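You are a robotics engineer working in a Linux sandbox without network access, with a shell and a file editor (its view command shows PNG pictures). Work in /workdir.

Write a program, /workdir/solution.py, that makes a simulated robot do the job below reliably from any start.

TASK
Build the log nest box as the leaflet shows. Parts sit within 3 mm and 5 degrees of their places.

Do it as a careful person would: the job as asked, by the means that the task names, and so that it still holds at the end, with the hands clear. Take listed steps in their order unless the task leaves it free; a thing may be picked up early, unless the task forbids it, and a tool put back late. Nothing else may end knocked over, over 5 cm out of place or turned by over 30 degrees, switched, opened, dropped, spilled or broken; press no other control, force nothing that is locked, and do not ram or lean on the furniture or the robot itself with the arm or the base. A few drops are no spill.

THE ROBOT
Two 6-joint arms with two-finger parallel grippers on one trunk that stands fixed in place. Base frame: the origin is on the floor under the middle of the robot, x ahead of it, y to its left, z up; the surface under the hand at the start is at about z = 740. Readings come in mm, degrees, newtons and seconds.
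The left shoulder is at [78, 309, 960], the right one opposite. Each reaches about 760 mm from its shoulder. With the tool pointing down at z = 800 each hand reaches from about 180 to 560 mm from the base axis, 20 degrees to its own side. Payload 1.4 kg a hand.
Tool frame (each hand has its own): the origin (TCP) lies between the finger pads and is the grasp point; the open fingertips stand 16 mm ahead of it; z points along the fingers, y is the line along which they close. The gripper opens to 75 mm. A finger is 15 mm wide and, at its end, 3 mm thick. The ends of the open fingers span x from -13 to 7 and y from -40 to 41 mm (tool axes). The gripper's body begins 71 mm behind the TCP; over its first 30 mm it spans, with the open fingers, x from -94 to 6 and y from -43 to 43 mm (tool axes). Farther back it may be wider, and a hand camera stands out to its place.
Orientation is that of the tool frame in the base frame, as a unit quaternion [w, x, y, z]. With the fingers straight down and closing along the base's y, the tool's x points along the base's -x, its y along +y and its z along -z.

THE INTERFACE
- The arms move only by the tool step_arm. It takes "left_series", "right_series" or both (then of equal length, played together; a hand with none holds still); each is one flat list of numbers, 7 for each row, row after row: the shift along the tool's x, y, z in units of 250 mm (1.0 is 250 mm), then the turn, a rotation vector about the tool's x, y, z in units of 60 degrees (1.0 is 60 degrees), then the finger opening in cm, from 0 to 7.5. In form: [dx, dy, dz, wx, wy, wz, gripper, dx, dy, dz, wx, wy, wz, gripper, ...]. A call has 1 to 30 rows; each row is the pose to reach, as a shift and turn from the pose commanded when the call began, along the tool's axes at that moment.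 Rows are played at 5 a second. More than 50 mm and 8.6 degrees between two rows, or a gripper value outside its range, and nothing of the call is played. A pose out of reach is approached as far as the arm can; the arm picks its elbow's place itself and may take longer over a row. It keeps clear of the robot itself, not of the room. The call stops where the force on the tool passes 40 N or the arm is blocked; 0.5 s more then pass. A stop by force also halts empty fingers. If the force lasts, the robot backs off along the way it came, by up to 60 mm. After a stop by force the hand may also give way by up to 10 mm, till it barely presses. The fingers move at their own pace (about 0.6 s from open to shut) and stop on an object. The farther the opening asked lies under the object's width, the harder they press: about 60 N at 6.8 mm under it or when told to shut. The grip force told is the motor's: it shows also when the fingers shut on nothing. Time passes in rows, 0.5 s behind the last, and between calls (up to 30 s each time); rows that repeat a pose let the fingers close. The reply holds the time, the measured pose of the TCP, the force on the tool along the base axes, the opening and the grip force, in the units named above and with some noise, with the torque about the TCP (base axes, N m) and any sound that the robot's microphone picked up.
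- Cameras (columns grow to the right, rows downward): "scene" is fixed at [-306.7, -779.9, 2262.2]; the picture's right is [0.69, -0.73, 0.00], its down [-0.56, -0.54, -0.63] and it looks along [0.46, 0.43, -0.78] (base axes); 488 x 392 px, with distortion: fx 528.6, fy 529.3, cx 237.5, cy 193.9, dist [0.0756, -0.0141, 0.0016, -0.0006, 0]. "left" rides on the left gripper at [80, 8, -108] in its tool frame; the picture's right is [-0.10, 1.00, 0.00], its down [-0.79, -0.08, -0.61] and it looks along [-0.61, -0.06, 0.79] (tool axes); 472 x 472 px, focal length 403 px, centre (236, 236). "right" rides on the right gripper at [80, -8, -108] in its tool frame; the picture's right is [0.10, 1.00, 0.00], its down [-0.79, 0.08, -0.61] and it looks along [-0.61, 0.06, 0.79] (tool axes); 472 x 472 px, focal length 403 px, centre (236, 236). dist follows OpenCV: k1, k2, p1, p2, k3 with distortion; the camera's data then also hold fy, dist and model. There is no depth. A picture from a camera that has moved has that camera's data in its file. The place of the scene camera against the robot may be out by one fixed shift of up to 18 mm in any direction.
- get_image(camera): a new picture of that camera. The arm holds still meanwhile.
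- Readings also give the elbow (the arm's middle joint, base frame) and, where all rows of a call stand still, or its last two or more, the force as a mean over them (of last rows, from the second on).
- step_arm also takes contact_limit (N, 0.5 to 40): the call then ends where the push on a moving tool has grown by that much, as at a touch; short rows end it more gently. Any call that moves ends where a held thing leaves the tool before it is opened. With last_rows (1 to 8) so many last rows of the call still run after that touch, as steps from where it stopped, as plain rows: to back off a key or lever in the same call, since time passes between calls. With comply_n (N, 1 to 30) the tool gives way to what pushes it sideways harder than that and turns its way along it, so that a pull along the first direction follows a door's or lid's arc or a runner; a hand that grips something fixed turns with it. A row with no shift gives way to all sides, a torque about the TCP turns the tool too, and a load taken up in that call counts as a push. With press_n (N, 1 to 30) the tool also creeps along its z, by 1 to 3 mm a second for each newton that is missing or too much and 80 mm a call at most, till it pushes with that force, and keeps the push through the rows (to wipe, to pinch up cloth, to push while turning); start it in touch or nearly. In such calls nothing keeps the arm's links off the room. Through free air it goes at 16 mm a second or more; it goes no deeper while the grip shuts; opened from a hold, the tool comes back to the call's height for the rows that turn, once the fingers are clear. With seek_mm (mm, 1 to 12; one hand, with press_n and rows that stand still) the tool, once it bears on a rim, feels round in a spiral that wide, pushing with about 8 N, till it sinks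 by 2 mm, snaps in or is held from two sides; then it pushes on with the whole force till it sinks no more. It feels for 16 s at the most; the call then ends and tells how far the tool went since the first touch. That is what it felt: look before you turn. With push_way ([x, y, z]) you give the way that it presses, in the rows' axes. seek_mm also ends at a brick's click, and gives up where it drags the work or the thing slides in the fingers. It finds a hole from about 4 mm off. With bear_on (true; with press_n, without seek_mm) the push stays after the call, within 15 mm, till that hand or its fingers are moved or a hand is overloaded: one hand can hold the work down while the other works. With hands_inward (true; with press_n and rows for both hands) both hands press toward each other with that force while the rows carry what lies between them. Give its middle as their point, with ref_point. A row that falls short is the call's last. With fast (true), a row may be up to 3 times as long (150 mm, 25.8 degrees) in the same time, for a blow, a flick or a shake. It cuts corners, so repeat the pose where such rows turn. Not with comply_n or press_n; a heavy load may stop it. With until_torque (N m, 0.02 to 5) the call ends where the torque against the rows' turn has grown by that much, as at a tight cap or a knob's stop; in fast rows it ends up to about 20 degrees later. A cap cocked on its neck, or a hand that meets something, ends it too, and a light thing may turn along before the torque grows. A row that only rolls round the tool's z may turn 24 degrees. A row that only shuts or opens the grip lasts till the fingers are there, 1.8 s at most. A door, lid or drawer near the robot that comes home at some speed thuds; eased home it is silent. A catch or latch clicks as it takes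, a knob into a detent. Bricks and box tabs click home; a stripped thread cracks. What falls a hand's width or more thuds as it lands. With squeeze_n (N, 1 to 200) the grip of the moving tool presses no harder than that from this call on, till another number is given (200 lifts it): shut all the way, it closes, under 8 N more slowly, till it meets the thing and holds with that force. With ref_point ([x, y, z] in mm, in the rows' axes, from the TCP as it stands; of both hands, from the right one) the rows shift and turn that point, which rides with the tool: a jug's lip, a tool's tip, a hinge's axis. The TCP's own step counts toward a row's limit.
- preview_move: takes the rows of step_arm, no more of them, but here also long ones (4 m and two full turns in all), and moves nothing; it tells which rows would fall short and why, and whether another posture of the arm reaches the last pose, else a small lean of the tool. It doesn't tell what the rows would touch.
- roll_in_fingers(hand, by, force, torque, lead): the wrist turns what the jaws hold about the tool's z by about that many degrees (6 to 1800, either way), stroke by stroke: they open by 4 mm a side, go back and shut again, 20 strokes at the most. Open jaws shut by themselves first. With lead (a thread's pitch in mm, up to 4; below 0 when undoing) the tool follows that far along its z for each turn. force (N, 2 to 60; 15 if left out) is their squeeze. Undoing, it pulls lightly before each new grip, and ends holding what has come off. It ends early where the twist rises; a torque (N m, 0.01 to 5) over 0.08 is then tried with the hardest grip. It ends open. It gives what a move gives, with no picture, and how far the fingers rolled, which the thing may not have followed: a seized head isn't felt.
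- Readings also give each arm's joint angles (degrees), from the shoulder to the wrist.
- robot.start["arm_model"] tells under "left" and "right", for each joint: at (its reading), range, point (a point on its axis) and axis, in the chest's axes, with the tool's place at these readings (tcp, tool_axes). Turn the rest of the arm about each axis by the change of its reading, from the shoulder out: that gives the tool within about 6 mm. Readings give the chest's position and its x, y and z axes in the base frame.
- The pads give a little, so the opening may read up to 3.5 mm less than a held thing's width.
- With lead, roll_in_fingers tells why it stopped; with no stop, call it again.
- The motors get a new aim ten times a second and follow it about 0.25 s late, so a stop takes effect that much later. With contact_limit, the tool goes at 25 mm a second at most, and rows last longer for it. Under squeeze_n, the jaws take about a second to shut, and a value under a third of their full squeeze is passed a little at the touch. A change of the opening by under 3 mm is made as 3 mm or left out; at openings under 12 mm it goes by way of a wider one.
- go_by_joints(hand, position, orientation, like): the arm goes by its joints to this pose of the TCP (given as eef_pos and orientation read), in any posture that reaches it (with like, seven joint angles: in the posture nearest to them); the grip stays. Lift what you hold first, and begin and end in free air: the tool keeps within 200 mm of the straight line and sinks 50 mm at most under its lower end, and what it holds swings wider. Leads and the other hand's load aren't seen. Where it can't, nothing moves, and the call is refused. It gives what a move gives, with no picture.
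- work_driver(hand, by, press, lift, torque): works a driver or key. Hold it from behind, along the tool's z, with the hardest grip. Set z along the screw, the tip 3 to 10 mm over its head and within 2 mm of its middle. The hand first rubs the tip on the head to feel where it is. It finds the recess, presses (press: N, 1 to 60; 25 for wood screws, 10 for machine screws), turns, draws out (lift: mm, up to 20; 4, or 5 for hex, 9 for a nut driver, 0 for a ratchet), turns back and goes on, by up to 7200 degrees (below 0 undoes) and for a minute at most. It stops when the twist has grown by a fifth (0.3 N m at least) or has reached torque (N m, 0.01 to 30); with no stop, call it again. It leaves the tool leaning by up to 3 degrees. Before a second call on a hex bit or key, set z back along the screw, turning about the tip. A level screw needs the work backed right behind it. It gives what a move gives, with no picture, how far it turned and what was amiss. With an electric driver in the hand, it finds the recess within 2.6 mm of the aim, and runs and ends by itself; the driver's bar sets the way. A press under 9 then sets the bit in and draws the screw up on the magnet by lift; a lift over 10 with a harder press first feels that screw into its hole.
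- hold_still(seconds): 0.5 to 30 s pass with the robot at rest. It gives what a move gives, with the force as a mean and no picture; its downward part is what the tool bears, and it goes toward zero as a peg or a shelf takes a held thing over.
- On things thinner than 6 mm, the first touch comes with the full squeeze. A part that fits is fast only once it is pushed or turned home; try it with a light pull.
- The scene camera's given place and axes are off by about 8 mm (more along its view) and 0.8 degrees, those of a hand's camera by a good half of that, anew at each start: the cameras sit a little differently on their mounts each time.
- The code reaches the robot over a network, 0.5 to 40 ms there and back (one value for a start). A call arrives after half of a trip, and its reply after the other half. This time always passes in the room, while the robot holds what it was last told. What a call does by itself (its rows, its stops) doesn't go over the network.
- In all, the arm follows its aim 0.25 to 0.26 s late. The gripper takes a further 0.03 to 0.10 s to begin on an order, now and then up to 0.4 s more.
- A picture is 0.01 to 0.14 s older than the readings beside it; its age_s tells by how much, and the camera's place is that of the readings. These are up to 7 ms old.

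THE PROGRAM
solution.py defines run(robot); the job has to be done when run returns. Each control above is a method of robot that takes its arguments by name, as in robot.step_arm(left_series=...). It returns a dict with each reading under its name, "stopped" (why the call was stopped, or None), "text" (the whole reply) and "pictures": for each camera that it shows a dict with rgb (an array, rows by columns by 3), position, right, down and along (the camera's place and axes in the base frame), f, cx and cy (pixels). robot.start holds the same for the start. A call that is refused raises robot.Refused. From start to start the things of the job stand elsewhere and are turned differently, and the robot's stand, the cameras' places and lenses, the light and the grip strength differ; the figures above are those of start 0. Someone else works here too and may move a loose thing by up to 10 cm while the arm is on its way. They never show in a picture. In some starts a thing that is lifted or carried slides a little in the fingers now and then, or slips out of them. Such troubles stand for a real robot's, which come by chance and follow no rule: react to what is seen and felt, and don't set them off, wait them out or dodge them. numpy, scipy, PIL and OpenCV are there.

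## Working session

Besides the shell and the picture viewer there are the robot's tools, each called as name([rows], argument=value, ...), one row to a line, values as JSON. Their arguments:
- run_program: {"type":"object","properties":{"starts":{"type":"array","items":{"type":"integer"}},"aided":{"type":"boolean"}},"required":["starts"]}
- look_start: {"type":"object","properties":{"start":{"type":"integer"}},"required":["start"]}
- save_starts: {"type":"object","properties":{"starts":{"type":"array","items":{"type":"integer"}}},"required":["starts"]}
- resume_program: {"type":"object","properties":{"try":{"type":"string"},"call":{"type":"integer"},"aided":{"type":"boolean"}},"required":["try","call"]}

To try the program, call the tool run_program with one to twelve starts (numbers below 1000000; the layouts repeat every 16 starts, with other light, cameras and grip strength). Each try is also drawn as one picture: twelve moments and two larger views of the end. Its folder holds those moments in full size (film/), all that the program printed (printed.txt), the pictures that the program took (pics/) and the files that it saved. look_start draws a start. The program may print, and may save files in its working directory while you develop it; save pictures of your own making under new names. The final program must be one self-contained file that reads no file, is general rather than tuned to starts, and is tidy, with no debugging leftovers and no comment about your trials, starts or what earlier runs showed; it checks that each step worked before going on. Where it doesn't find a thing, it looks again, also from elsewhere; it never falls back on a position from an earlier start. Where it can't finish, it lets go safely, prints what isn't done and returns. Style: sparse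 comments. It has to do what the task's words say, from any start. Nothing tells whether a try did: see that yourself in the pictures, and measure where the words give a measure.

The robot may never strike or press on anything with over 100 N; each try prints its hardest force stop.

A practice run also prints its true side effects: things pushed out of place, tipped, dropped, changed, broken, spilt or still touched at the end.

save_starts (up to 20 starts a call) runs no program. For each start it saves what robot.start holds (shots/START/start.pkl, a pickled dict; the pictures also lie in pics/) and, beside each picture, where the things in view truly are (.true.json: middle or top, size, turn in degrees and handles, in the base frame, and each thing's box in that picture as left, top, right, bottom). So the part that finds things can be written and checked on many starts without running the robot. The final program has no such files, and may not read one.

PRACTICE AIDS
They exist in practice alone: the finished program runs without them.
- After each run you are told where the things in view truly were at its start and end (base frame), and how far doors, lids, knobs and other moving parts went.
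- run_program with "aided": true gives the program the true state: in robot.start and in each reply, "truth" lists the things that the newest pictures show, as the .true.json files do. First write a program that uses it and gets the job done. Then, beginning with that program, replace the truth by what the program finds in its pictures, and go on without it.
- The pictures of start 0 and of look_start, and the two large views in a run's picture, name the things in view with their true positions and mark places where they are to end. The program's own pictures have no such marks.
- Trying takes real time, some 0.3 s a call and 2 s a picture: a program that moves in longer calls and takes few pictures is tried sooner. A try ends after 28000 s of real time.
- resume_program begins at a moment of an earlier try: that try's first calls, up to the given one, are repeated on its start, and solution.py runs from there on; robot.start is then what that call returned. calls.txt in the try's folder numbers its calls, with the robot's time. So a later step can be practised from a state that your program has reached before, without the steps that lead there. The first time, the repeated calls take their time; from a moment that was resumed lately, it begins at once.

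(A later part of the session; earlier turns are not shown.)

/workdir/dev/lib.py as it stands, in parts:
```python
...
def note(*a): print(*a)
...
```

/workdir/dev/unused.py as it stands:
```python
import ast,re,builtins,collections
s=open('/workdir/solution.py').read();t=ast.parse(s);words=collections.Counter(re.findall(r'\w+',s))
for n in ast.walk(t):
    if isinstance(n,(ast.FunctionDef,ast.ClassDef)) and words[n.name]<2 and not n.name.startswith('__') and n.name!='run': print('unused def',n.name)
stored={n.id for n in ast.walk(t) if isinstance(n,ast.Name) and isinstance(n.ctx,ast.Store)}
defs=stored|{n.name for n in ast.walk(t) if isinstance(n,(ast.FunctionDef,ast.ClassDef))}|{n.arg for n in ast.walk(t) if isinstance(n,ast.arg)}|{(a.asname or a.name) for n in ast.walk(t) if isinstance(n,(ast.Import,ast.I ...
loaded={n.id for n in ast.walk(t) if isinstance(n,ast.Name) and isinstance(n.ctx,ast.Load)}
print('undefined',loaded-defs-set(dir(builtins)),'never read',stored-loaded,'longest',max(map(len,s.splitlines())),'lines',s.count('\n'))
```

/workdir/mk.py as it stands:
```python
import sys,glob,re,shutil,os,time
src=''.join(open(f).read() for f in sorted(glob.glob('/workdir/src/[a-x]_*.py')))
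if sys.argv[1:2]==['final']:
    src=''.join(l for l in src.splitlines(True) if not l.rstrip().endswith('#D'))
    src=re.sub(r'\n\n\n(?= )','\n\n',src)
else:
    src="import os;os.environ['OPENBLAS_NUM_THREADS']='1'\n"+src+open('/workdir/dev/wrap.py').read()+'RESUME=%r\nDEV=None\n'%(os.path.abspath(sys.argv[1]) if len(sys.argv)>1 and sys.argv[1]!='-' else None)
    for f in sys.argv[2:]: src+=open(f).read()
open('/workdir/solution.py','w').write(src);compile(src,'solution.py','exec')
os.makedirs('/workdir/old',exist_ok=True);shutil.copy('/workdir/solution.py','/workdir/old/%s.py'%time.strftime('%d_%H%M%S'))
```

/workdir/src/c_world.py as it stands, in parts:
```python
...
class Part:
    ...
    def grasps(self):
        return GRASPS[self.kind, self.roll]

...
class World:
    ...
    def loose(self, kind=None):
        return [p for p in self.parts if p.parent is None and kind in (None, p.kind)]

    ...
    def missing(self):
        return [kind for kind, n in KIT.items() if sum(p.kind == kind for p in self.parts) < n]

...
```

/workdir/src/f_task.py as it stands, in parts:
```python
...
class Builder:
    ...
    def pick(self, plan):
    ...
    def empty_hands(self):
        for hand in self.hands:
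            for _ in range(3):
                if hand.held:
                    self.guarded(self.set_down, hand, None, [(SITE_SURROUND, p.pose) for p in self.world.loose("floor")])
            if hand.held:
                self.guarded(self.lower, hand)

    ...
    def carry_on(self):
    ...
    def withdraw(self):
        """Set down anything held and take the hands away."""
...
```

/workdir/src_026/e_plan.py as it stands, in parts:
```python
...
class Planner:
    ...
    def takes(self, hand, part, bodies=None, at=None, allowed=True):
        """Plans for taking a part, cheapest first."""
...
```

run_program(starts=[608,609,610,611,612,614,616,620,621,623,626,627], aided=true)

```text
start 608: the program ran to its end; ended at 741 s after 443 calls; force stops 0; side effects: none; picture: runs/030_start608/film.png
truly, at the start (base frame, mm): nest box floor middle [591.0, 58.0, 755.0], turned 94.0 degrees; long log middle [373.0, 283.0, 754.0], turned -78.0 degrees; long log middle [428.0, 264.0, 754.0], turned -90.0 degrees; short log middle [576.0, -117.0, 754.0], turned -5.0 degrees; short log middle [443.0, -163.0, 754.0], turned -1.0 degrees; long log middle [488.0, 268.0, 754.0], turned -92.0 degrees; long log middle [530.0, 275.0, 754.0], turned -91.0 degrees; short log middle [501.0, -232.0, 754.0], turned -24.0 degrees; short log middle [467.0, -460.0, 754.0], turned 163.0 degrees; long log middle [583.0, 306.0, 754.0], turned -91.0 degrees; long log middle [754.0, 235.0, 754.0], turned 102.0 degrees; short log middle [459.0, -311.0, 754.0], turned 4.0 degrees; short log middle [454.0, -387.0, 754.0], turned 13.0 degrees; long log middle [661.0, 353.0, 754.0], turned -96.0 degrees; long log middle [360.0, 27.0, 754.0], turned -85.0 degrees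; holed gable middle [453.0, 433.0, 772.0], turned 28.0 degrees
truly, at the end (base frame, mm): nest box floor middle [443.0, 17.0, 755.0], turned 89.0 degrees; long log middle [443.0, 70.0, 798.0], turned -1.0 degrees; long log middle [442.0, -34.0, 770.0], turned 179.0 degrees; short log middle [380.0, 18.0, 784.0], turned 89.0 degrees; short log middle [504.0, 17.0, 784.0], turned 89.0 degrees; long log middle [443.0, 70.0, 770.0], turned 179.0 degrees; long log middle [442.0, -34.0, 798.0], turned 179.0 degrees; short log middle [504.0, 18.0, 812.0], turned 90.0 degrees; short log middle [380.0, 20.0, 839.0], turned -91.0 degrees; long log middle [441.0, -33.0, 825.0], turned 179.0 degrees; long log middle [443.0, 71.0, 853.0], turned 180.0 degrees; short log middle [380.0, 19.0, 812.0], turned 89.0 degrees; short log middle [504.0, 18.0, 839.0], turned 89.0 degrees; long log middle [442.0, -33.0, 853.0], turned 180.0 degrees; long log middle [443.0, 71.0, 825.0], turned -1.0 degrees; holed gable middle [381.0, 19.0, 885.0], turned -90.0 degrees
The nest box is built.

start 609: the program ran to its end; ended at 799 s after 475 calls; force stops 0; side effects: none; picture: runs/030_start609/film.png
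truly, at the start (base frame, mm): nest box floor middle [555.0, -40.0, 755.0], turned -88.0 degrees; long log middle [314.0, 244.0, 754.0], turned -109.0 degrees; long log middle [385.0, 201.0, 754.0], turned -96.0 degrees; short log middle [361.0, -130.0, 754.0], turned 3.0 degrees; short log middle [473.0, -192.0, 754.0], turned -20.0 degrees; long log middle [438.0, 220.0, 754.0], turned -91.0 degrees; long log middle [490.0, 205.0, 754.0], turned -87.0 degrees; short log middle [411.0, -269.0, 754.0], turned -1.0 degrees; short log middle [446.0, -348.0, 754.0], turned -9.0 degrees; long log middle [539.0, 204.0, 754.0], turned -88.0 degrees; long log middle [596.0, 252.0, 754.0], turned -96.0 degrees; short log middle [324.0, -424.0, 754.0], turned -103.0 degrees; short log middle [575.0, -513.0, 754.0], turned 168.0 degrees; long log middle [653.0, 187.0, 754.0], turned 93.0 degrees; long log middle [305.0, 47.0, 754.0], turned -96.0 degrees; holed gable middle [351.0, 443.0, 772.0], turned -127.0 degrees
truly, at the end (base frame, mm): nest box floor middle [409.0, -29.0, 755.0], turned -92.0 degrees; long log middle [407.0, -82.0, 798.0], turned 178.0 degrees; long log middle [410.0, 22.0, 770.0], turned -2.0 degrees; short log middle [470.0, -31.0, 839.0], turned 88.0 degrees; short log middle [470.0, -32.0, 784.0], turned 88.0 degrees; long log middle [410.0, 23.0, 825.0], turned -2.0 degrees; long log middle [407.0, -82.0, 770.0], turned 178.0 degrees; short log middle [346.0, -28.0, 784.0], turned 88.0 degrees; short log middle [471.0, -32.0, 812.0], turned 88.0 degrees; long log middle [410.0, 22.0, 798.0], turned 178.0 degrees; long log middle [410.0, 23.0, 853.0], turned -2.0 degrees; short log middle [347.0, -27.0, 812.0], turned -92.0 degrees; short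 log middle [346.0, -27.0, 839.0], turned -92.0 degrees; long log middle [406.0, -81.0, 853.0], turned 178.0 degrees; long log middle [407.0, -81.0, 825.0], turned -2.0 degrees; holed gable middle [346.0, -27.0, 885.0], turned 88.0 degrees
The nest box is built.

start 610: the program ran to its end; ended at 935 s after 540 calls; force stops 0; side effects: none; picture: runs/030_start610/film.png
truly, at the start (base frame, mm): nest box floor middle [523.0, -124.0, 755.0], turned 168.0 degrees; long log middle [510.0, 271.0, 754.0], turned 171.0 degrees; long log middle [316.0, 169.0, 754.0], turned -73.0 degrees; short log middle [384.0, -182.0, 754.0], turned 98.0 degrees; short log middle [345.0, -297.0, 754.0], turned 7.0 degrees; long log middle [390.0, 222.0, 754.0], turned -86.0 degrees; long log middle [437.0, 93.0, 754.0], turned -93.0 degrees; short log middle [363.0, -355.0, 754.0], turned -172.0 degrees; short log middle [358.0, -433.0, 754.0], turned 0.0 degrees; long log middle [662.0, 123.0, 754.0], turned 100.0 degrees; long log middle [511.0, 144.0, 754.0], turned 100.0 degrees; short log middle [467.0, -586.0, 754.0], turned -91.0 degrees; short log middle [358.0, -528.0, 754.0], turned -22.0 degrees; long log middle [275.0, -66.0, 754.0], turned -71.0 degrees; holed gable middle [399.0, 404.0, 772.0], turned -23.0 degrees; plain gable middle [588.0, 377.0, 772.0], turned -16.0 degrees
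truly, at the end (base frame, mm): nest box floor middle [391.0, -14.0, 755.0], turned -180.0 degrees; long log middle [443.0, -14.0, 798.0], turned 90.0 degrees; long log middle [340.0, -14.0, 825.0], turned -90.0 degrees; short log middle [391.0, -76.0, 784.0], turned 0.0 degrees; short log middle [391.0, 48.0, 784.0], turned 0.0 degrees; long log middle [339.0, -14.0, 770.0], turned 90.0 degrees; long log middle [444.0, -14.0, 825.0], turned -90.0 degrees; short log middle [391.0, -76.0, 812.0], turned -180.0 degrees; short log middle [391.0, 48.0, 812.0], turned 0.0 degrees; long log middle [340.0, -14.0, 853.0], turned 90.0 degrees; long log middle [443.0, -14.0, 770.0], turned 90.0 degrees; short log middle [392.0, 48.0, 839.0], turned 0.0 degrees; short log middle [392.0, -76.0, 839.0], turned 0.0 degrees; long log middle [444.0, -13.0, 853.0], turned -90.0 degrees; long log middle [339.0, -14.0, 798.0], turned -90.0 degrees; holed gable middle [391.0, 48.0, 885.0], turned 0.0 degrees
The nest box is built.

start 611: the program ran to its end; ended at 935 s after 527 calls; force stops 0; side effects: none; picture: runs/030_start611/film.png
truly, at the start (base frame, mm): nest box floor middle [455.0, 78.0, 755.0], turned -90.0 degrees; long log middle [281.0, 296.0, 754.0], turned -76.0 degrees; long log middle [586.0, 275.0, 754.0], turned 89.0 degrees; short log middle [358.0, -67.0, 754.0], turned -16.0 degrees; short log middle [325.0, -304.0, 754.0], turned 5.0 degrees; long log middle [313.0, 609.0, 754.0], turned 69.0 degrees; long log middle [411.0, 332.0, 754.0], turned -111.0 degrees; short log middle [348.0, -157.0, 754.0], turned 8.0 degrees; short log middle [362.0, -218.0, 754.0], turned -2.0 degrees; long log middle [486.0, 279.0, 754.0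], turned 95.0 degrees; long log middle [547.0, 307.0, 754.0], turned -93.0 degrees; short log middle [338.0, -260.0, 754.0], turned 1.0 degrees; short log middle [453.0, -407.0, 754.0], turned 24.0 degrees; long log middle [632.0, 264.0, 754.0], turned -85.0 degrees; long log middle [314.0, 65.0, 754.0], turned 91.0 degrees; holed gable middle [453.0, 539.0, 772.0], turned 115.0 degrees
truly, at the end (base frame, mm): nest box floor middle [399.0, 58.0, 755.0], turned -90.0 degrees; long log middle [400.0, 6.0, 770.0], turned 0.0 degrees; long log middle [399.0, 6.0, 798.0], turned 180.0 degrees; short log middle [337.0, 58.0, 812.0], turned 90.0 degrees; short log middle [337.0, 59.0, 839.0], turned 90.0 degrees; long log middle [399.0, 110.0, 798.0], turned 0.0 degrees; long log middle [400.0, 110.0, 770.0], turned 180.0 degrees; short log middle [337.0, 58.0, 784.0], turned 90.0 degrees; long log middle [399.0, 111.0, 853.0], turned -180.0 degrees; long log middle [399.0, 7.0, 853.0], turned -180.0 degrees; long log middle [399.0, 110.0, 825.0], turned 0.0 degrees; long log middle [399.0, 6.0, 825.0], turned 0.0 degrees; holed gable middle [337.0, 58.0, 885.0], turned -90.0 degrees; green roof middle [399.0, 58.0, 909.0], turned 90.0 degrees
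The nest box is built.

start 612: the program ran to its end; ended at 848 s after 486 calls; force stops 0; side effects: none; picture: runs/030_start612/film.png
truly, at the start (base frame, mm): nest box floor middle [575.0, 44.0, 755.0], turned -93.0 degrees; long log middle [350.0, 242.0, 754.0], turned -87.0 degrees; long log middle [396.0, 267.0, 754.0], turned -93.0 degrees; short log middle [584.0, -78.0, 754.0], turned 176.0 degrees; short log middle [445.0, -151.0, 754.0], turned -6.0 degrees; long log middle [450.0, 241.0, 754.0], turned -91.0 degrees; long log middle [568.0, 241.0, 754.0], turned -84.0 degrees; short log middle [431.0, -196.0, 754.0], turned 0.0 degrees; short log middle [530.0, -439.0, 754.0], turned 4.0 degrees; long log middle [709.0, 71.0, 754.0], turned 90.0 degrees; long log middle [619.0, 262.0, 754.0], turned -92.0 degrees; short log middle [462.0, -245.0, 754.0], turned 2.0 degrees; short log middle [410.0, -337.0, 754.0], turned 35.0 degrees; long log middle [716.0, 275.0, 754.0], turned -50.0 degrees; long log middle [374.0, -27.0, 754.0], turned 76.0 degrees; holed gable middle [478.0, 498.0, 772.0], turned -35.0 degrees
truly, at the end (base frame, mm): nest box floor middle [449.0, 48.0, 755.0], turned -89.0 degrees; long log middle [450.0, -4.0, 770.0], turned 1.0 degrees; long log middle [448.0, 100.0, 798.0], turned -179.0 degrees; short log middle [511.0, 49.0, 784.0], turned -89.0 degrees; short log middle [387.0, 47.0, 784.0], turned 91.0 degrees; long log middle [448.0, 100.0, 770.0], turned -179.0 degrees; long log middle [449.0, -4.0, 798.0], turned 1.0 degrees; short log middle [510.0, 49.0, 812.0], turned 91.0 degrees; short log middle [386.0, 48.0, 839.0], turned 91.0 degrees; long log middle [449.0, -3.0, 853.0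], turned 1.0 degrees; long log middle [449.0, -4.0, 825.0], turned 1.0 degrees; short log middle [386.0, 47.0, 812.0], turned 91.0 degrees; short log middle [510.0, 50.0, 839.0], turned 91.0 degrees; long log middle [447.0, 101.0, 853.0], turned 1.0 degrees; long log middle [447.0, 100.0, 825.0], turned 1.0 degrees; holed gable middle [386.0, 47.0, 885.0], turned -89.0 degrees
The nest box is built.

start 614: the program ran to its end; ended at 768 s after 450 calls; force stops 0; side effects: none; picture: runs/030_start614/film.png
truly, at the start (base frame, mm): nest box floor middle [471.0, -122.0, 755.0], turned -79.0 degrees; long log middle [218.0, 166.0, 754.0], turned -92.0 degrees; long log middle [266.0, 173.0, 754.0], turned -96.0 degrees; short log middle [292.0, -254.0, 754.0], turned 4.0 degrees; short log middle [341.0, -343.0, 754.0], turned -19.0 degrees; long log middle [321.0, 118.0, 754.0], turned -86.0 degrees; long log middle [370.0, 172.0, 754.0], turned -95.0 degrees; short log middle [279.0, -640.0, 754.0], turned 31.0 degrees; short log middle [312.0, -408.0, 754.0], turned -1.0 degrees; long log middle [451.0, 91.0, 754.0], turned -100.0 degrees; long log middle [522.0, 189.0, 754.0], turned -101.0 degrees; short log middle [259.0, -460.0, 754.0], turned -174.0 degrees; short log middle [269.0, -511.0, 754.0], turned -6.0 degrees; long log middle [584.0, 126.0, 754.0], turned -88.0 degrees; long log middle [230.0, -116.0, 754.0], turned -78.0 degrees; holed gable middle [269.0, 358.0, 772.0], turned -28.0 degrees
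truly, at the end (base frame, mm): nest box floor middle [403.0, -46.0, 755.0], turned -90.0 degrees; long log middle [404.0, -99.0, 798.0], turned 0.0 degrees; short log middle [341.0, -47.0, 784.0], turned 90.0 degrees; long log middle [404.0, -98.0, 853.0], turned 1.0 degrees; long log middle [402.0, 5.0, 770.0], turned 1.0 degrees; long log middle [403.0, 5.0, 825.0], turned 1.0 degrees; long log middle [403.0, 5.0, 798.0], turned -180.0 degrees; long log middle [404.0, -99.0, 825.0], turned 1.0 degrees; long log middle [403.0, -99.0, 770.0], turned -179.0 degrees; green roof middle [403.0, -46.0, 909.0], turned -89.0 degrees
The nest box is built.

start 616: the program ran to its end; ended at 889 s after 528 calls; force stops 0; side effects: none; picture: runs/030_start616/film.png
truly, at the start (base frame, mm): nest box floor middle [534.0, -110.0, 755.0], turned -95.0 degrees; long log middle [305.0, 127.0, 754.0], turned -85.0 degrees; long log middle [380.0, 125.0, 754.0], turned -91.0 degrees; short log middle [450.0, -235.0, 754.0], turned 6.0 degrees; short log middle [381.0, -296.0, 754.0], turned -1.0 degrees; long log middle [427.0, 132.0, 754.0], turned -93.0 degrees; long log middle [677.0, 219.0, 754.0], turned 86.0 degrees; short log middle [384.0, -353.0, 754.0], turned -1.0 degrees; short log middle [406.0, -401.0, 754.0], turned -8.0 degrees; long log middle [523.0, 306.0, 754.0], turned -78.0 degrees; long log middle [542.0, 90.0, 754.0], turned -106.0 degrees; short log middle [386.0, -495.0, 754.0], turned 1.0 degrees; short log middle [284.0, -440.0, 754.0], turned -89.0 degrees; long log middle [609.0, 159.0, 754.0], turned -94.0 degrees; holed gable middle [341.0, 303.0, 772.0], turned 61.0 degrees; plain gable middle [630.0, 422.0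, 772.0], turned -83.0 degrees
truly, at the end (base frame, mm): nest box floor middle [392.0, 55.0, 755.0], turned -91.0 degrees; long log middle [392.0, 107.0, 798.0], turned -1.0 degrees; long log middle [391.0, 3.0, 770.0], turned -1.0 degrees; short log middle [329.0, 56.0, 784.0], turned 89.0 degrees; long log middle [391.0, 3.0, 853.0], turned 179.0 degrees; long log middle [393.0, 107.0, 853.0], turned 179.0 degrees; short log middle [329.0, 56.0, 812.0], turned 89.0 degrees; long log middle [392.0, 107.0, 770.0], turned 179.0 degrees; long log middle [392.0, 107.0, 825.0], turned -1.0 degrees; short log middle [330.0, 56.0, 839.0], turned 89.0 degrees; short log middle [454.0, 53.0, 839.0], turned 89.0 degrees; long log middle [391.0, 3.0, 798.0], turned -1.0 degrees; long log middle [391.0, 3.0, 825.0], turned -1.0 degrees; holed gable middle [330.0, 57.0, 885.0], turned -91.0 degrees; plain gable middle [454.0, 54.0, 885.0], turned -91.0 degrees; green roof middle [391.0, 56.0, 909.0], turned 89.0 degrees
The nest box is built.

start 620: the program ran to its end; ended at 748 s after 444 calls; force stops 0; side effects: none; picture: runs/030_start620/film.png
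truly, at the start (base frame, mm): nest box floor middle [656.0, -115.0, 755.0], turned 96.0 degrees; long log middle [327.0, 242.0, 754.0], turned 86.0 degrees; long log middle [384.0, 153.0, 754.0], turned -88.0 degrees; short log middle [405.0, -206.0, 754.0], turned 1.0 degrees; short log middle [397.0, -257.0, 754.0], turned -5.0 degrees; long log middle [433.0, 183.0, 754.0], turned -84.0 degrees; long log middle [488.0, 141.0, 754.0], turned -94.0 degrees; short log middle [409.0, -304.0, 754.0], turned -1.0 degrees; short log middle [493.0, -436.0, 754.0], turned 78.0 degrees; long log middle [569.0, 341.0, 754.0], turned 144.0 degrees; long log middle [594.0, 172.0, 754.0], turned -140.0 degrees; short log middle [364.0, -376.0, 754.0], turned -22.0 degrees; short log middle [364.0, -504.0, 754.0], turned 136.0 degrees; long log middle [491.0, -85.0, 754.0], turned 111.0 degrees; long log middle [332.0, -53.0, 754.0], turned -86.0 degrees; holed gable middle [409.0, 373.0, 772.0], turned 96.0 degrees
truly, at the end (base frame, mm): nest box floor middle [411.0, -55.0, 755.0], turned 87.0 degrees; long log middle [414.0, -4.0, 798.0], turned -2.0 degrees; long log middle [409.0, -107.0, 770.0], turned 177.0 degrees; short log middle [474.0, -59.0, 784.0], turned 87.0 degrees; short log middle [350.0, -53.0, 784.0], turned 87.0 degrees; long log middle [414.0, -3.0, 770.0], turned -3.0 degrees; long log middle [409.0, -107.0, 825.0], turned -2.0 degrees; short log middle [473.0, -59.0, 812.0], turned 88.0 degrees; short log middle [473.0, -58.0, 839.0], turned 87.0 degrees; long log middle [413.0, -4.0, 825.0], turned 178.0 degrees; long log middle [410.0, -108.0, 798.0], turned 178.0 degrees; short log middle [349.0, -53.0, 812.0], turned 88.0 degrees; short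 log middle [349.0, -52.0, 839.0], turned -93.0 degrees; long log middle [408.0, -107.0, 853.0], turned -3.0 degrees; long log middle [413.0, -3.0, 853.0], turned -3.0 degrees; holed gable middle [349.0, -52.0, 885.0], turned -93.0 degrees
The nest box is built.

start 621: the program ran to its end; ended at 792 s after 454 calls; force stops 0; side effects: none; picture: runs/030_start621/film.png
truly, at the start (base frame, mm): nest box floor middle [492.0, 62.0, 755.0], turned -96.0 degrees; long log middle [336.0, 281.0, 754.0], turned -89.0 degrees; long log middle [383.0, 264.0, 754.0], turned -91.0 degrees; short log middle [414.0, -101.0, 754.0], turned -3.0 degrees; short log middle [409.0, -160.0, 754.0], turned 1.0 degrees; long log middle [435.0, 272.0, 754.0], turned -93.0 degrees; long log middle [479.0, 268.0, 754.0], turned -89.0 degrees; short log middle [410.0, -208.0, 754.0], turned 8.0 degrees; short log middle [417.0, -263.0, 754.0], turned 9.0 degrees; long log middle [524.0, 260.0, 754.0], turned -93.0 degrees; long log middle [594.0, 271.0, 754.0], turned -99.0 degrees; short log middle [412.0, -316.0, 754.0], turned -3.0 degrees; short log middle [527.0, -401.0, 754.0], turned 13.0 degrees; long log middle [678.0, 232.0, 754.0], turned -110.0 degrees; long log middle [332.0, 22.0, 754.0], turned -95.0 degrees; holed gable middle [408.0, 465.0, 772.0], turned -67.0 degrees
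truly, at the end (base frame, mm): nest box floor middle [430.0, 36.0, 755.0], turned -91.0 degrees; long log middle [430.0, 88.0, 798.0], turned 0.0 degrees; long log middle [430.0, -16.0, 770.0], turned 179.0 degrees; short log middle [492.0, 35.0, 784.0], turned -90.0 degrees; short log middle [368.0, 37.0, 784.0], turned 90.0 degrees; long log middle [431.0, 88.0, 770.0], turned 179.0 degrees; long log middle [430.0, 88.0, 853.0], turned 179.0 degrees; short log middle [492.0, 35.0, 812.0], turned 90.0 degrees; short log middle [368.0, 36.0, 812.0], turned 90.0 degrees; long log middle [430.0, -16.0, 798.0], turned 180.0 degrees; long log middle [429.0, -16.0, 825.0], turned 179.0 degrees; short log middle [491.0, 35.0, 839.0], turned 89.0 degrees; short log middle [368.0, 37.0, 839.0], turned 89.0 degrees; long log middle [429.0, -16.0, 853.0], turned 179.0 degrees; long log middle [430.0, 88.0, 825.0], turned 179.0 degrees; holed gable middle [367.0, 37.0, 885.0], turned 89.0 degrees
The nest box is built.

start 623: the program ran to its end; ended at 926 s after 547 calls; force stops 0; side effects: none; picture: runs/030_start623/film.png
truly, at the start (base frame, mm): nest box floor middle [567.0, 91.0, 755.0], turned -84.0 degrees; long log middle [358.0, 354.0, 754.0], turned -96.0 degrees; long log middle [417.0, 294.0, 754.0], turned -81.0 degrees; short log middle [417.0, -55.0, 754.0], turned -6.0 degrees; short log middle [437.0, -116.0, 754.0], turned -8.0 degrees; long log middle [479.0, 328.0, 754.0], turned -85.0 degrees; long log middle [531.0, 299.0, 754.0], turned -97.0 degrees; short log middle [452.0, -211.0, 754.0], turned 4.0 degrees; short log middle [440.0, -405.0, 754.0], turned -148.0 degrees; long log middle [619.0, 333.0, 754.0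], turned -78.0 degrees; long log middle [729.0, 118.0, 754.0], turned 87.0 degrees; short log middle [453.0, -260.0, 754.0], turned 6.0 degrees; short log middle [473.0, -319.0, 754.0], turned 9.0 degrees; long log middle [725.0, 328.0, 754.0], turned -85.0 degrees; long log middle [364.0, 67.0, 754.0], turned -84.0 degrees; holed gable middle [439.0, 500.0, 772.0], turned 162.0 degrees
truly, at the end (base frame, mm): nest box floor middle [444.0, 46.0, 755.0], turned -89.0 degrees; long log middle [443.0, -7.0, 825.0], turned -179.0 degrees; long log middle [443.0, 97.0, 770.0], turned -179.0 degrees; short log middle [506.0, 47.0, 784.0], turned 91.0 degrees; long log middle [443.0, 98.0, 798.0], turned -179.0 degrees; long log middle [444.0, -6.0, 798.0], turned -179.0 degrees; short log middle [505.0, 45.0, 839.0], turned -90.0 degrees; long log middle [443.0, 97.0, 825.0], turned 0.0 degrees; short log middle [505.0, 46.0, 812.0], turned 91.0 degrees; long log middle [444.0, -8.0, 853.0], turned 0.0 degrees; plain gable middle [505.0, 45.0, 885.0], turned -89.0 degrees; green roof middle [444.0, 44.0, 909.0], turned -89.0 degrees
The nest box is built.

start 626: the program ran to its end; ended at 929 s after 532 calls; force stops 0; side effects: none; picture: runs/030_start626/film.png
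truly, at the start (base frame, mm): nest box floor middle [523.0, -124.0, 755.0], turned 168.0 degrees; long log middle [510.0, 271.0, 754.0], turned 171.0 degrees; long log middle [316.0, 169.0, 754.0], turned -73.0 degrees; short log middle [384.0, -182.0, 754.0], turned 98.0 degrees; short log middle [345.0, -297.0, 754.0], turned 7.0 degrees; long log middle [390.0, 222.0, 754.0], turned -86.0 degrees; long log middle [437.0, 93.0, 754.0], turned -93.0 degrees; short log middle [363.0, -355.0, 754.0], turned -172.0 degrees; short log middle [358.0, -433.0, 754.0], turned 0.0 degrees; long log middle [662.0, 123.0, 754.0], turned 100.0 degrees; long log middle [511.0, 144.0, 754.0], turned 100.0 degrees; short log middle [467.0, -586.0, 754.0], turned -91.0 degrees; short log middle [358.0, -528.0, 754.0], turned -22.0 degrees; long log middle [595.0, 140.0, 754.0], turned -92.0 degrees; long log middle [275.0, -66.0, 754.0], turned -71.0 degrees; holed gable middle [399.0, 404.0, 772.0], turned -23.0 degrees
truly, at the end (base frame, mm): nest box floor middle [378.0, 7.0, 755.0], turned -179.0 degrees; long log middle [325.0, 6.0, 798.0], turned 91.0 degrees; long log middle [429.0, 7.0, 798.0], turned -89.0 degrees; short log middle [378.0, -55.0, 784.0], turned 1.0 degrees; short log middle [376.0, 69.0, 784.0], turned 1.0 degrees; long log middle [430.0, 8.0, 770.0], turned -89.0 degrees; long log middle [325.0, 6.0, 825.0], turned -89.0 degrees; short log middle [377.0, 68.0, 812.0], turned 1.0 degrees; long log middle [429.0, 8.0, 853.0], turned 91.0 degrees; long log middle [325.0, 6.0, 770.0], turned 91.0 degrees; short log middle [376.0, 69.0, 839.0], turned 1.0 degrees; long log middle [325.0, 7.0, 853.0], turned -89.0 degrees; long log middle [429.0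, 7.0, 825.0], turned -89.0 degrees; holed gable middle [377.0, 70.0, 885.0], turned 1.0 degrees; green roof middle [378.0, 8.0, 909.0], turned -179.0 degrees
The nest box is built.

start 627: the program ran to its end; ended at 710 s after 416 calls; force stops 0; side effects: none; picture: runs/030_start627/film.png
truly, at the start (base frame, mm): nest box floor middle [455.0, 78.0, 755.0], turned -90.0 degrees; long log middle [281.0, 296.0, 754.0], turned -76.0 degrees; long log middle [586.0, 275.0, 754.0], turned 89.0 degrees; short log middle [358.0, -67.0, 754.0], turned -16.0 degrees; short log middle [325.0, -304.0, 754.0], turned 5.0 degrees; long log middle [313.0, 609.0, 754.0], turned 69.0 degrees; long log middle [411.0, 332.0, 754.0], turned -111.0 degrees; short log middle [348.0, -157.0, 754.0], turned 8.0 degrees; short log middle [362.0, -218.0, 754.0], turned -2.0 degrees; long log middle [486.0, 279.0, 754.0], turned 95.0 degrees; long log middle [547.0, 307.0, 754.0], turned -93.0 degrees; short log middle [338.0, -260.0, 754.0], turned 1.0 degrees; short log middle [453.0, -407.0, 754.0], turned 24.0 degrees; long log middle [632.0, 264.0, 754.0], turned -85.0 degrees; long log middle [314.0, 65.0, 754.0], turned 91.0 degrees; holed gable middle [453.0, 539.0, 772.0], turned 115.0 degrees
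truly, at the end (base frame, mm): nest box floor middle [402.0, 60.0, 755.0], turned -90.0 degrees; long log middle [402.0, 8.0, 798.0], turned 0.0 degrees; long log middle [402.0, 8.0, 825.0], turned 0.0 degrees; short log middle [341.0, 61.0, 839.0], turned 90.0 degrees; short log middle [341.0, 60.0, 812.0], turned 90.0 degrees; long log middle [402.0, 8.0, 853.0], turned 0.0 degrees; long log middle [403.0, 112.0, 798.0], turned 180.0 degrees; short log middle [464.0, 59.0, 784.0], turned 90.0 degrees; short log middle [340.0, 59.0, 784.0], turned 90.0 degrees; long log middle [402.0, 111.0, 770.0], turned 0.0 degrees; long log middle [403.0, 112.0, 825.0], turned 180.0 degrees; short log middle [465.0, 60.0, 812.0], turned 90.0 degrees; short log middle [465.0, 60.0, 839.0], turned 90.0 degrees; long log middle [402.0, 112.0, 853.0], turned 0.0 degrees; long log middle [402.0, 7.0, 770.0], turned 180.0 degrees; holed gable middle [340.0, 60.0, 885.0], turned -90.0 degrees
The nest box is built.
```

```bash
cd /workdir && python3 dev/tr.py runs/030_* 2>&1 | sed -E 's/ x .*\| max/ max/' | head -12; grep -H -E "^[0-9]+ (!|DROP|STOP|REFUSED|GiveUp)" runs/030_*/notes.txt | cut -c10-130 | sed 's/.notes.txt//' | head -40
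```

```text
030_start608 max 2.4 yaw 1 tilt 0 15
030_start609 max 1.6 yaw 0 tilt 0 15
030_start610 max 1.5 yaw 0 tilt 180 15
030_start611 max 1.1 yaw 0 tilt 180 15
030_start612 max 1.6 yaw 0 tilt 0 15
030_start614 max 2.3 yaw 1 tilt 0 16
030_start616 max 1.1 yaw 0 tilt 0 16
030_start620 max 2.0 yaw 1 tilt 0 15
030_start621 max 1.1 yaw 1 tilt 0 15
030_start623 max 2.4 yaw 1 tilt 180 16
030_start626 max 1.5 yaw 0 tilt 180 15
030_start627 max 1.5 yaw 0 tilt 0 15
start609:175 ! in the way -2.352404671714705
start609:241 ! in the way -2.177935541691266
start611:105 STOP stopped in row 4 (left hand): the held thing left the tool; the commanded pose is now the mea
start611:105 STOPPED stopped in row 4 (left hand): the held thing left the tool; the commanded pose is now the 
start611:105 DROPPED long [472.3 297.8 799.7]
start611:116 STOP stopped in row 5 (left hand): the held thing left the tool; the commanded pose is now the mea
start611:116 STOPPED stopped in row 5 (left hand): the held thing left the tool; the commanded pose is now the 
start611:116 DROPPED long [466.9 236.6 837.4]
start611:188 ! in the way -4.286305757242484
start611:196 ! in the way -4.646927048225791
start611:204 ! in the way -3.1968838011553515
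start614:22 REFUSED go_by_joints it found no way there; nothing moved
start614:22 STOPPED it found no way there; nothing moved 
start623:54 STOP stopped in row 25 (right hand): the held thing left the tool; the commanded pose is now the me
start623:54 STOPPED stopped in row 25 (right hand): the held thing left the tool; the commanded pose is now the
start623:54 DROPPED short [ 457.1 -528.7  786.1]
start623:342 STOP stopped in row 5 (left hand): the held thing left the tool; the commanded pose is now the mea
start623:342 STOPPED stopped in row 5 (left hand): the held thing left the tool; the commanded pose is now the 
start623:342 DROPPED long [683.  153.7 818.7]
start623:350 ! realign long 52 0.33 0.68
start627:222 STOP stopped in row 4 (left hand): the held thing left the tool; the commanded pose is now the mea
start627:222 STOPPED stopped in row 4 (left hand): the held thing left the tool; the commanded pose is now the 
start627:222 DROPPED long [534.5 306.3 798.5]
```

```bash
cd /workdir && grep -E "checkpoint|---|relocate" runs/030_start627/notes.txt | tail -8 | cut -c1-120; cat > dev/t_lower.py <<'E'
def DEV(b):
    w=b.world
    ridge=w.loose('ridge')[0]
    plan=next(p for h in b.hands for p in b.planner.takes(h,ridge,allowed=ridge.grasps.level))
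    note('pick',b.pick(plan))
    keep=b.planner.place_for
    b.planner.place_for=lambda *a:(None,None)
    b.empty_hands()
    del b.planner.place_for
    note('after lower',w.missing(),[h.held for h in b.hands])
    roof=w.loose('roof')[0]
    plan=next((p for h in b.hands for p in b.planner.takes(h,roof,allowed=roof.grasps.level)),None)
    if plan:
        note('pick',b.pick(plan))
        w.foreign[w.cells[...,0]<580]=1
        b.empty_hands()
        note('after no place',w.missing(),[h.held for h in b.hands])
    b.carry_on();b.withdraw();print([s.name for s in b.seats if not s.part])
E
ls runs/030_start627/ck* | tail -4
```

```text
335 --- plain gable plans 1 ('left', array([566.5, 583.9, 772.2]), 1.0)
352 checkpoint t=942 cpu=55 clock=600
352 --- holed gable plans 1 ('left', array([436.9, 547.7, 772.1]), 0.7)
370 checkpoint t=1016 cpu=57 clock=636
370 --- ridge log plans 1 ('right', array([ 428.5, -334.3,  748.8]), 0.8)
387 checkpoint t=1077 cpu=59 clock=666
387 --- roof plans 1 ('right', array([ 571.8, -187.7,  782.4]), 1.2)
415 checkpoint t=1152 cpu=62 clock=707
runs/030_start627/ck_0352.pkl
runs/030_start627/ck_0370.pkl
runs/030_start627/ck_0387.pkl
runs/030_start627/ck_0415.pkl
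```

```bash
cd /workdir && python3 mk.py runs/030_start627/ck_0370.pkl dev/t_lower.py && sed -n 368,372p runs/030_start627/calls.txt
```

```text
368 634.6 s step_arm
369 635.9 s step_arm
370 635.9 s get_image
371 639.5 s step_arm
372 642.9 s step_arm
```

resume_program(try="030_start627", call=370)

```text
start 627: the program ran to its end; ended at 744 s after 68 calls; force stops 0; side effects: none; picture: runs/031_start627/film.png
truly, at the start (base frame, mm): nest box floor middle [455.0, 78.0, 755.0], turned -90.0 degrees; long log middle [281.0, 296.0, 754.0], turned -76.0 degrees; long log middle [586.0, 275.0, 754.0], turned 89.0 degrees; short log middle [358.0, -67.0, 754.0], turned -16.0 degrees; short log middle [325.0, -304.0, 754.0], turned 5.0 degrees; long log middle [313.0, 609.0, 754.0], turned 69.0 degrees; long log middle [411.0, 332.0, 754.0], turned -111.0 degrees; short log middle [348.0, -157.0, 754.0], turned 8.0 degrees; short log middle [362.0, -218.0, 754.0], turned -2.0 degrees; long log middle [486.0, 279.0, 754.0], turned 95.0 degrees; long log middle [547.0, 307.0, 754.0], turned -93.0 degrees; short log middle [338.0, -260.0, 754.0], turned 1.0 degrees; short log middle [453.0, -407.0, 754.0], turned 24.0 degrees; long log middle [632.0, 264.0, 754.0], turned -85.0 degrees; long log middle [314.0, 65.0, 754.0], turned 91.0 degrees; holed gable middle [453.0, 539.0, 772.0], turned 115.0 degrees
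truly, at the end (base frame, mm): nest box floor middle [402.0, 60.0, 755.0], turned -90.0 degrees; long log middle [402.0, 8.0, 798.0], turned 0.0 degrees; long log middle [402.0, 8.0, 825.0], turned 0.0 degrees; short log middle [341.0, 61.0, 839.0], turned 90.0 degrees; short log middle [341.0, 60.0, 812.0], turned 90.0 degrees; long log middle [402.0, 8.0, 853.0], turned -1.0 degrees; long log middle [403.0, 112.0, 798.0], turned 180.0 degrees; short log middle [464.0, 59.0, 784.0], turned 90.0 degrees; short log middle [340.0, 59.0, 784.0], turned 90.0 degrees; long log middle [402.0, 111.0, 770.0], turned 0.0 degrees; long log middle [403.0, 112.0, 825.0], turned 180.0 degrees; short log middle [465.0, 60.0, 812.0], turned 90.0 degrees; short log middle [465.0, 60.0, 839.0], turned 89.0 degrees; long log middle [403.0, 112.0, 853.0], turned -1.0 degrees; long log middle [402.0, 7.0, 770.0], turned 180.0 degrees; holed gable middle [340.0, 61.0, 885.0], turned -90.0 degrees
[]
```

```bash
cd /workdir && python3 mk.py final; d=$(ls -d runs/* | tail -1); echo $d; grep -v -E "at grasp|above|felt|follow|hover|pinch" $d/notes.txt | cut -c1-130 | head -50
```

```text
runs/031_start627
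370 resume 370
373 approach ridge miss [ 1.7 -1.   0.7  0.2  0.3 -0.2] seen 229 q 0.90 0.96
377 in hand [ 0.1 -0.  -0.1 -0.1  0.  -0.1] seen 239 q 0.87 w 13.0
377 pick True
377 ! no place ridge [[ 1.   0.  -0.3 -5.6]
 [ 0.  -1.  -0.   0. ]
 [-0.3  0.  -1.  22.2]
 [ 0.   0.   0.   1. ]] [ -6.8  24.6 115.6  25.4  85.4 -22.9]
377 ! no place ridge [[ 1.   0.  -0.3 -5.6]
 [ 0.  -1.  -0.   0. ]
 [-0.3  0.  -1.  22.2]
 [ 0.   0.   0.   1. ]] [ -6.8  24.6 115.6  25.4  85.4 -22.9]
377 ! no place ridge [[ 1.   0.  -0.3 -5.6]
 [ 0.  -1.  -0.   0. ]
 [-0.3  0.  -1.  22.2]
 [ 0.   0.   0.   1. ]] [ -6.8  24.6 115.6  25.4  85.4 -22.9]
377 ! lower ridge [ 418.8 -335.1  795. ]
380 after lower ['ridge'] [None, None]
382 approach roof miss [ 2.1  0.2  2.6 -0.3  0.4  0. ] seen 281 q 1.00 0.99
386 in hand [-0.6  0.1 -0.4  0.1  0.   0.2] seen 266 q 1.00 w 13.7
386 pick True
386 ! no place roof [[ 1.  -0.  -0.3 16.3]
 [-0.  -1.   0.  -0.1]
 [-0.3 -0.  -1.  83.4]
 [ 0.   0.   0.   1. ]] [ 10.3  65.4  28.2  77.6  78.4 -56.2]
392 set down roof True [ 427.9 -225.4  782.4] q 1.00 wish False
392 after no place ['ridge'] [None, None]
392 checkpoint t=74 cpu=8 clock=673
392 search ['ridge'] 2 leads 154 cells
394 --- ridge log plans 1 ('right', array([ 422.9, -334.5,  748.8]), 0.8)
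396 approach ridge miss [ 2.9 -0.2 -1.1  0.1  0.3  0.2] seen 219 q 0.88 0.98
400 in hand [-0.2 -0.  -0.4 -0.1  0.1 -0. ] seen 244 q 0.87 w 13.0
407 down [ 0.8 -0.6  1.6  0.8 -0.4  1. ] roll -0.4 q 0.93/0.86 180 None
407 lean ridge log [-0.4  0.7]
410 released [ 0.1 -0.5  0.2  0.1 -0.6  0.1] roll 0.0 q 0.90/0.94 189 None
410 sits? ridge log [ 0.3 -1.   0.2  0.3 -0.9  0.1] roll 0.0 q 0.94 189
410 checkpoint t=153 cpu=10 clock=703
410 --- roof plans 1 ('right', array([ 427.6, -225.8,  782.4]), 1.2)
412 approach roof miss [ 0.5 -0.5 -1.6  0.  -0.1  0. ] seen 274 q 1.00 1.00
417 in hand [ 0.1  0.1 -0.2  0.1 -0.1  0. ] seen 237 q 1.00 w 13.7
430 down [-0.2 -0.   0.3 -0.2  0.2 -0.3] roll -0.1 q 0.99/0.97 97 W 0.84
434 released [-0.1  0.1 -0.5 -0.1 -0.1 -0.4] roll 0.0 q 1.00/0.97 97 W 0.85
434 sits? roof [-0.1  0.1 -0.5 -0.1  0.3 -0.4] roll 0.0 q 0.97 97
437 sits? roof [-0.1 -0.5 -0.7 -0.1  0.1 -0.2] roll -0.2 q 0.98 281
437 checkpoint t=223 cpu=15 clock=741
438 END t=226 cpu=15
```

```bash
cd /workdir && python3 mk.py final && python3 dev/unused.py; grep -n -E "#D|note\(|checkpoint|pickle|open\(|truth" solution.py | head; diff final_026.bak solution.py; cp solution.py final_032.bak; ls runs | tail -3
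```

```text
undefined set() never read {'_', 'SIZES'} longest 170 lines 2413
4a5
> import contextlib
608a610
> BACK_OF_TABLE = 580
1075a1078
>         self.foreign[grow(self.footprints((p.shape, p.pose) for p in self.loose()), 1)] = 0
1080c1083
<         back = (self.cells[..., 0] > 580) & (np.abs(self.cells[..., 1]) < 650) & ~self.footprints((p.shape, p.pose) for p in self.parts)
---
>         back = (self.cells[..., 0] > BACK_OF_TABLE) & (np.abs(self.cells[..., 1]) < 650) & ~self.footprints((p.shape, p.pose) for p in self.parts)
1901a1905,1906
>             if place is None:  # marks on the map may be stale; true ones show again from above the place
>                 world.foreign[world.cells[..., 0] < BACK_OF_TABLE] = 0
2108c2113,2122
<                 raise GiveUp("a part could not be set down")
---
>                 self.guarded(self.lower, hand)
> 
>     def lower(self, hand):
>         """Let the held part down on whatever lies under it; it has to be found anew."""
>         part, hand.held = hand.held, None
>         way = hand.line(shift(z=TABLE - apply(part.pose, part.shape.corners)[:, 2].min()) @ hand.pose)
>         self.world.lose(part)
>         with contextlib.suppress(Stopped, self.robot.Refused):
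>             hand.play(way, contact_limit=10)
>         self.let_go(hand, min(hand.opening + 16, 75), 50)
2383,2388c2397,2398
<         """Let go of anything held, as low as can be done, and take the hands away."""
<         for hand in self.hands:
<             if hand.held and not self.guarded(self.set_down, hand) and hand.held:
<                 lowest = apply(hand.held.pose, hand.held.shape.corners)[:, 2].min()
<                 self.guarded(lambda: hand.play(hand.line(shift(z=TABLE - lowest) @ hand.pose), contact_limit=10))
<                 self.guarded(self.let_go, hand, 60, 50)
---
>         """Set down anything held and take the hands away."""
>         self.empty_hands()
030_start626
030_start627
031_start627
```

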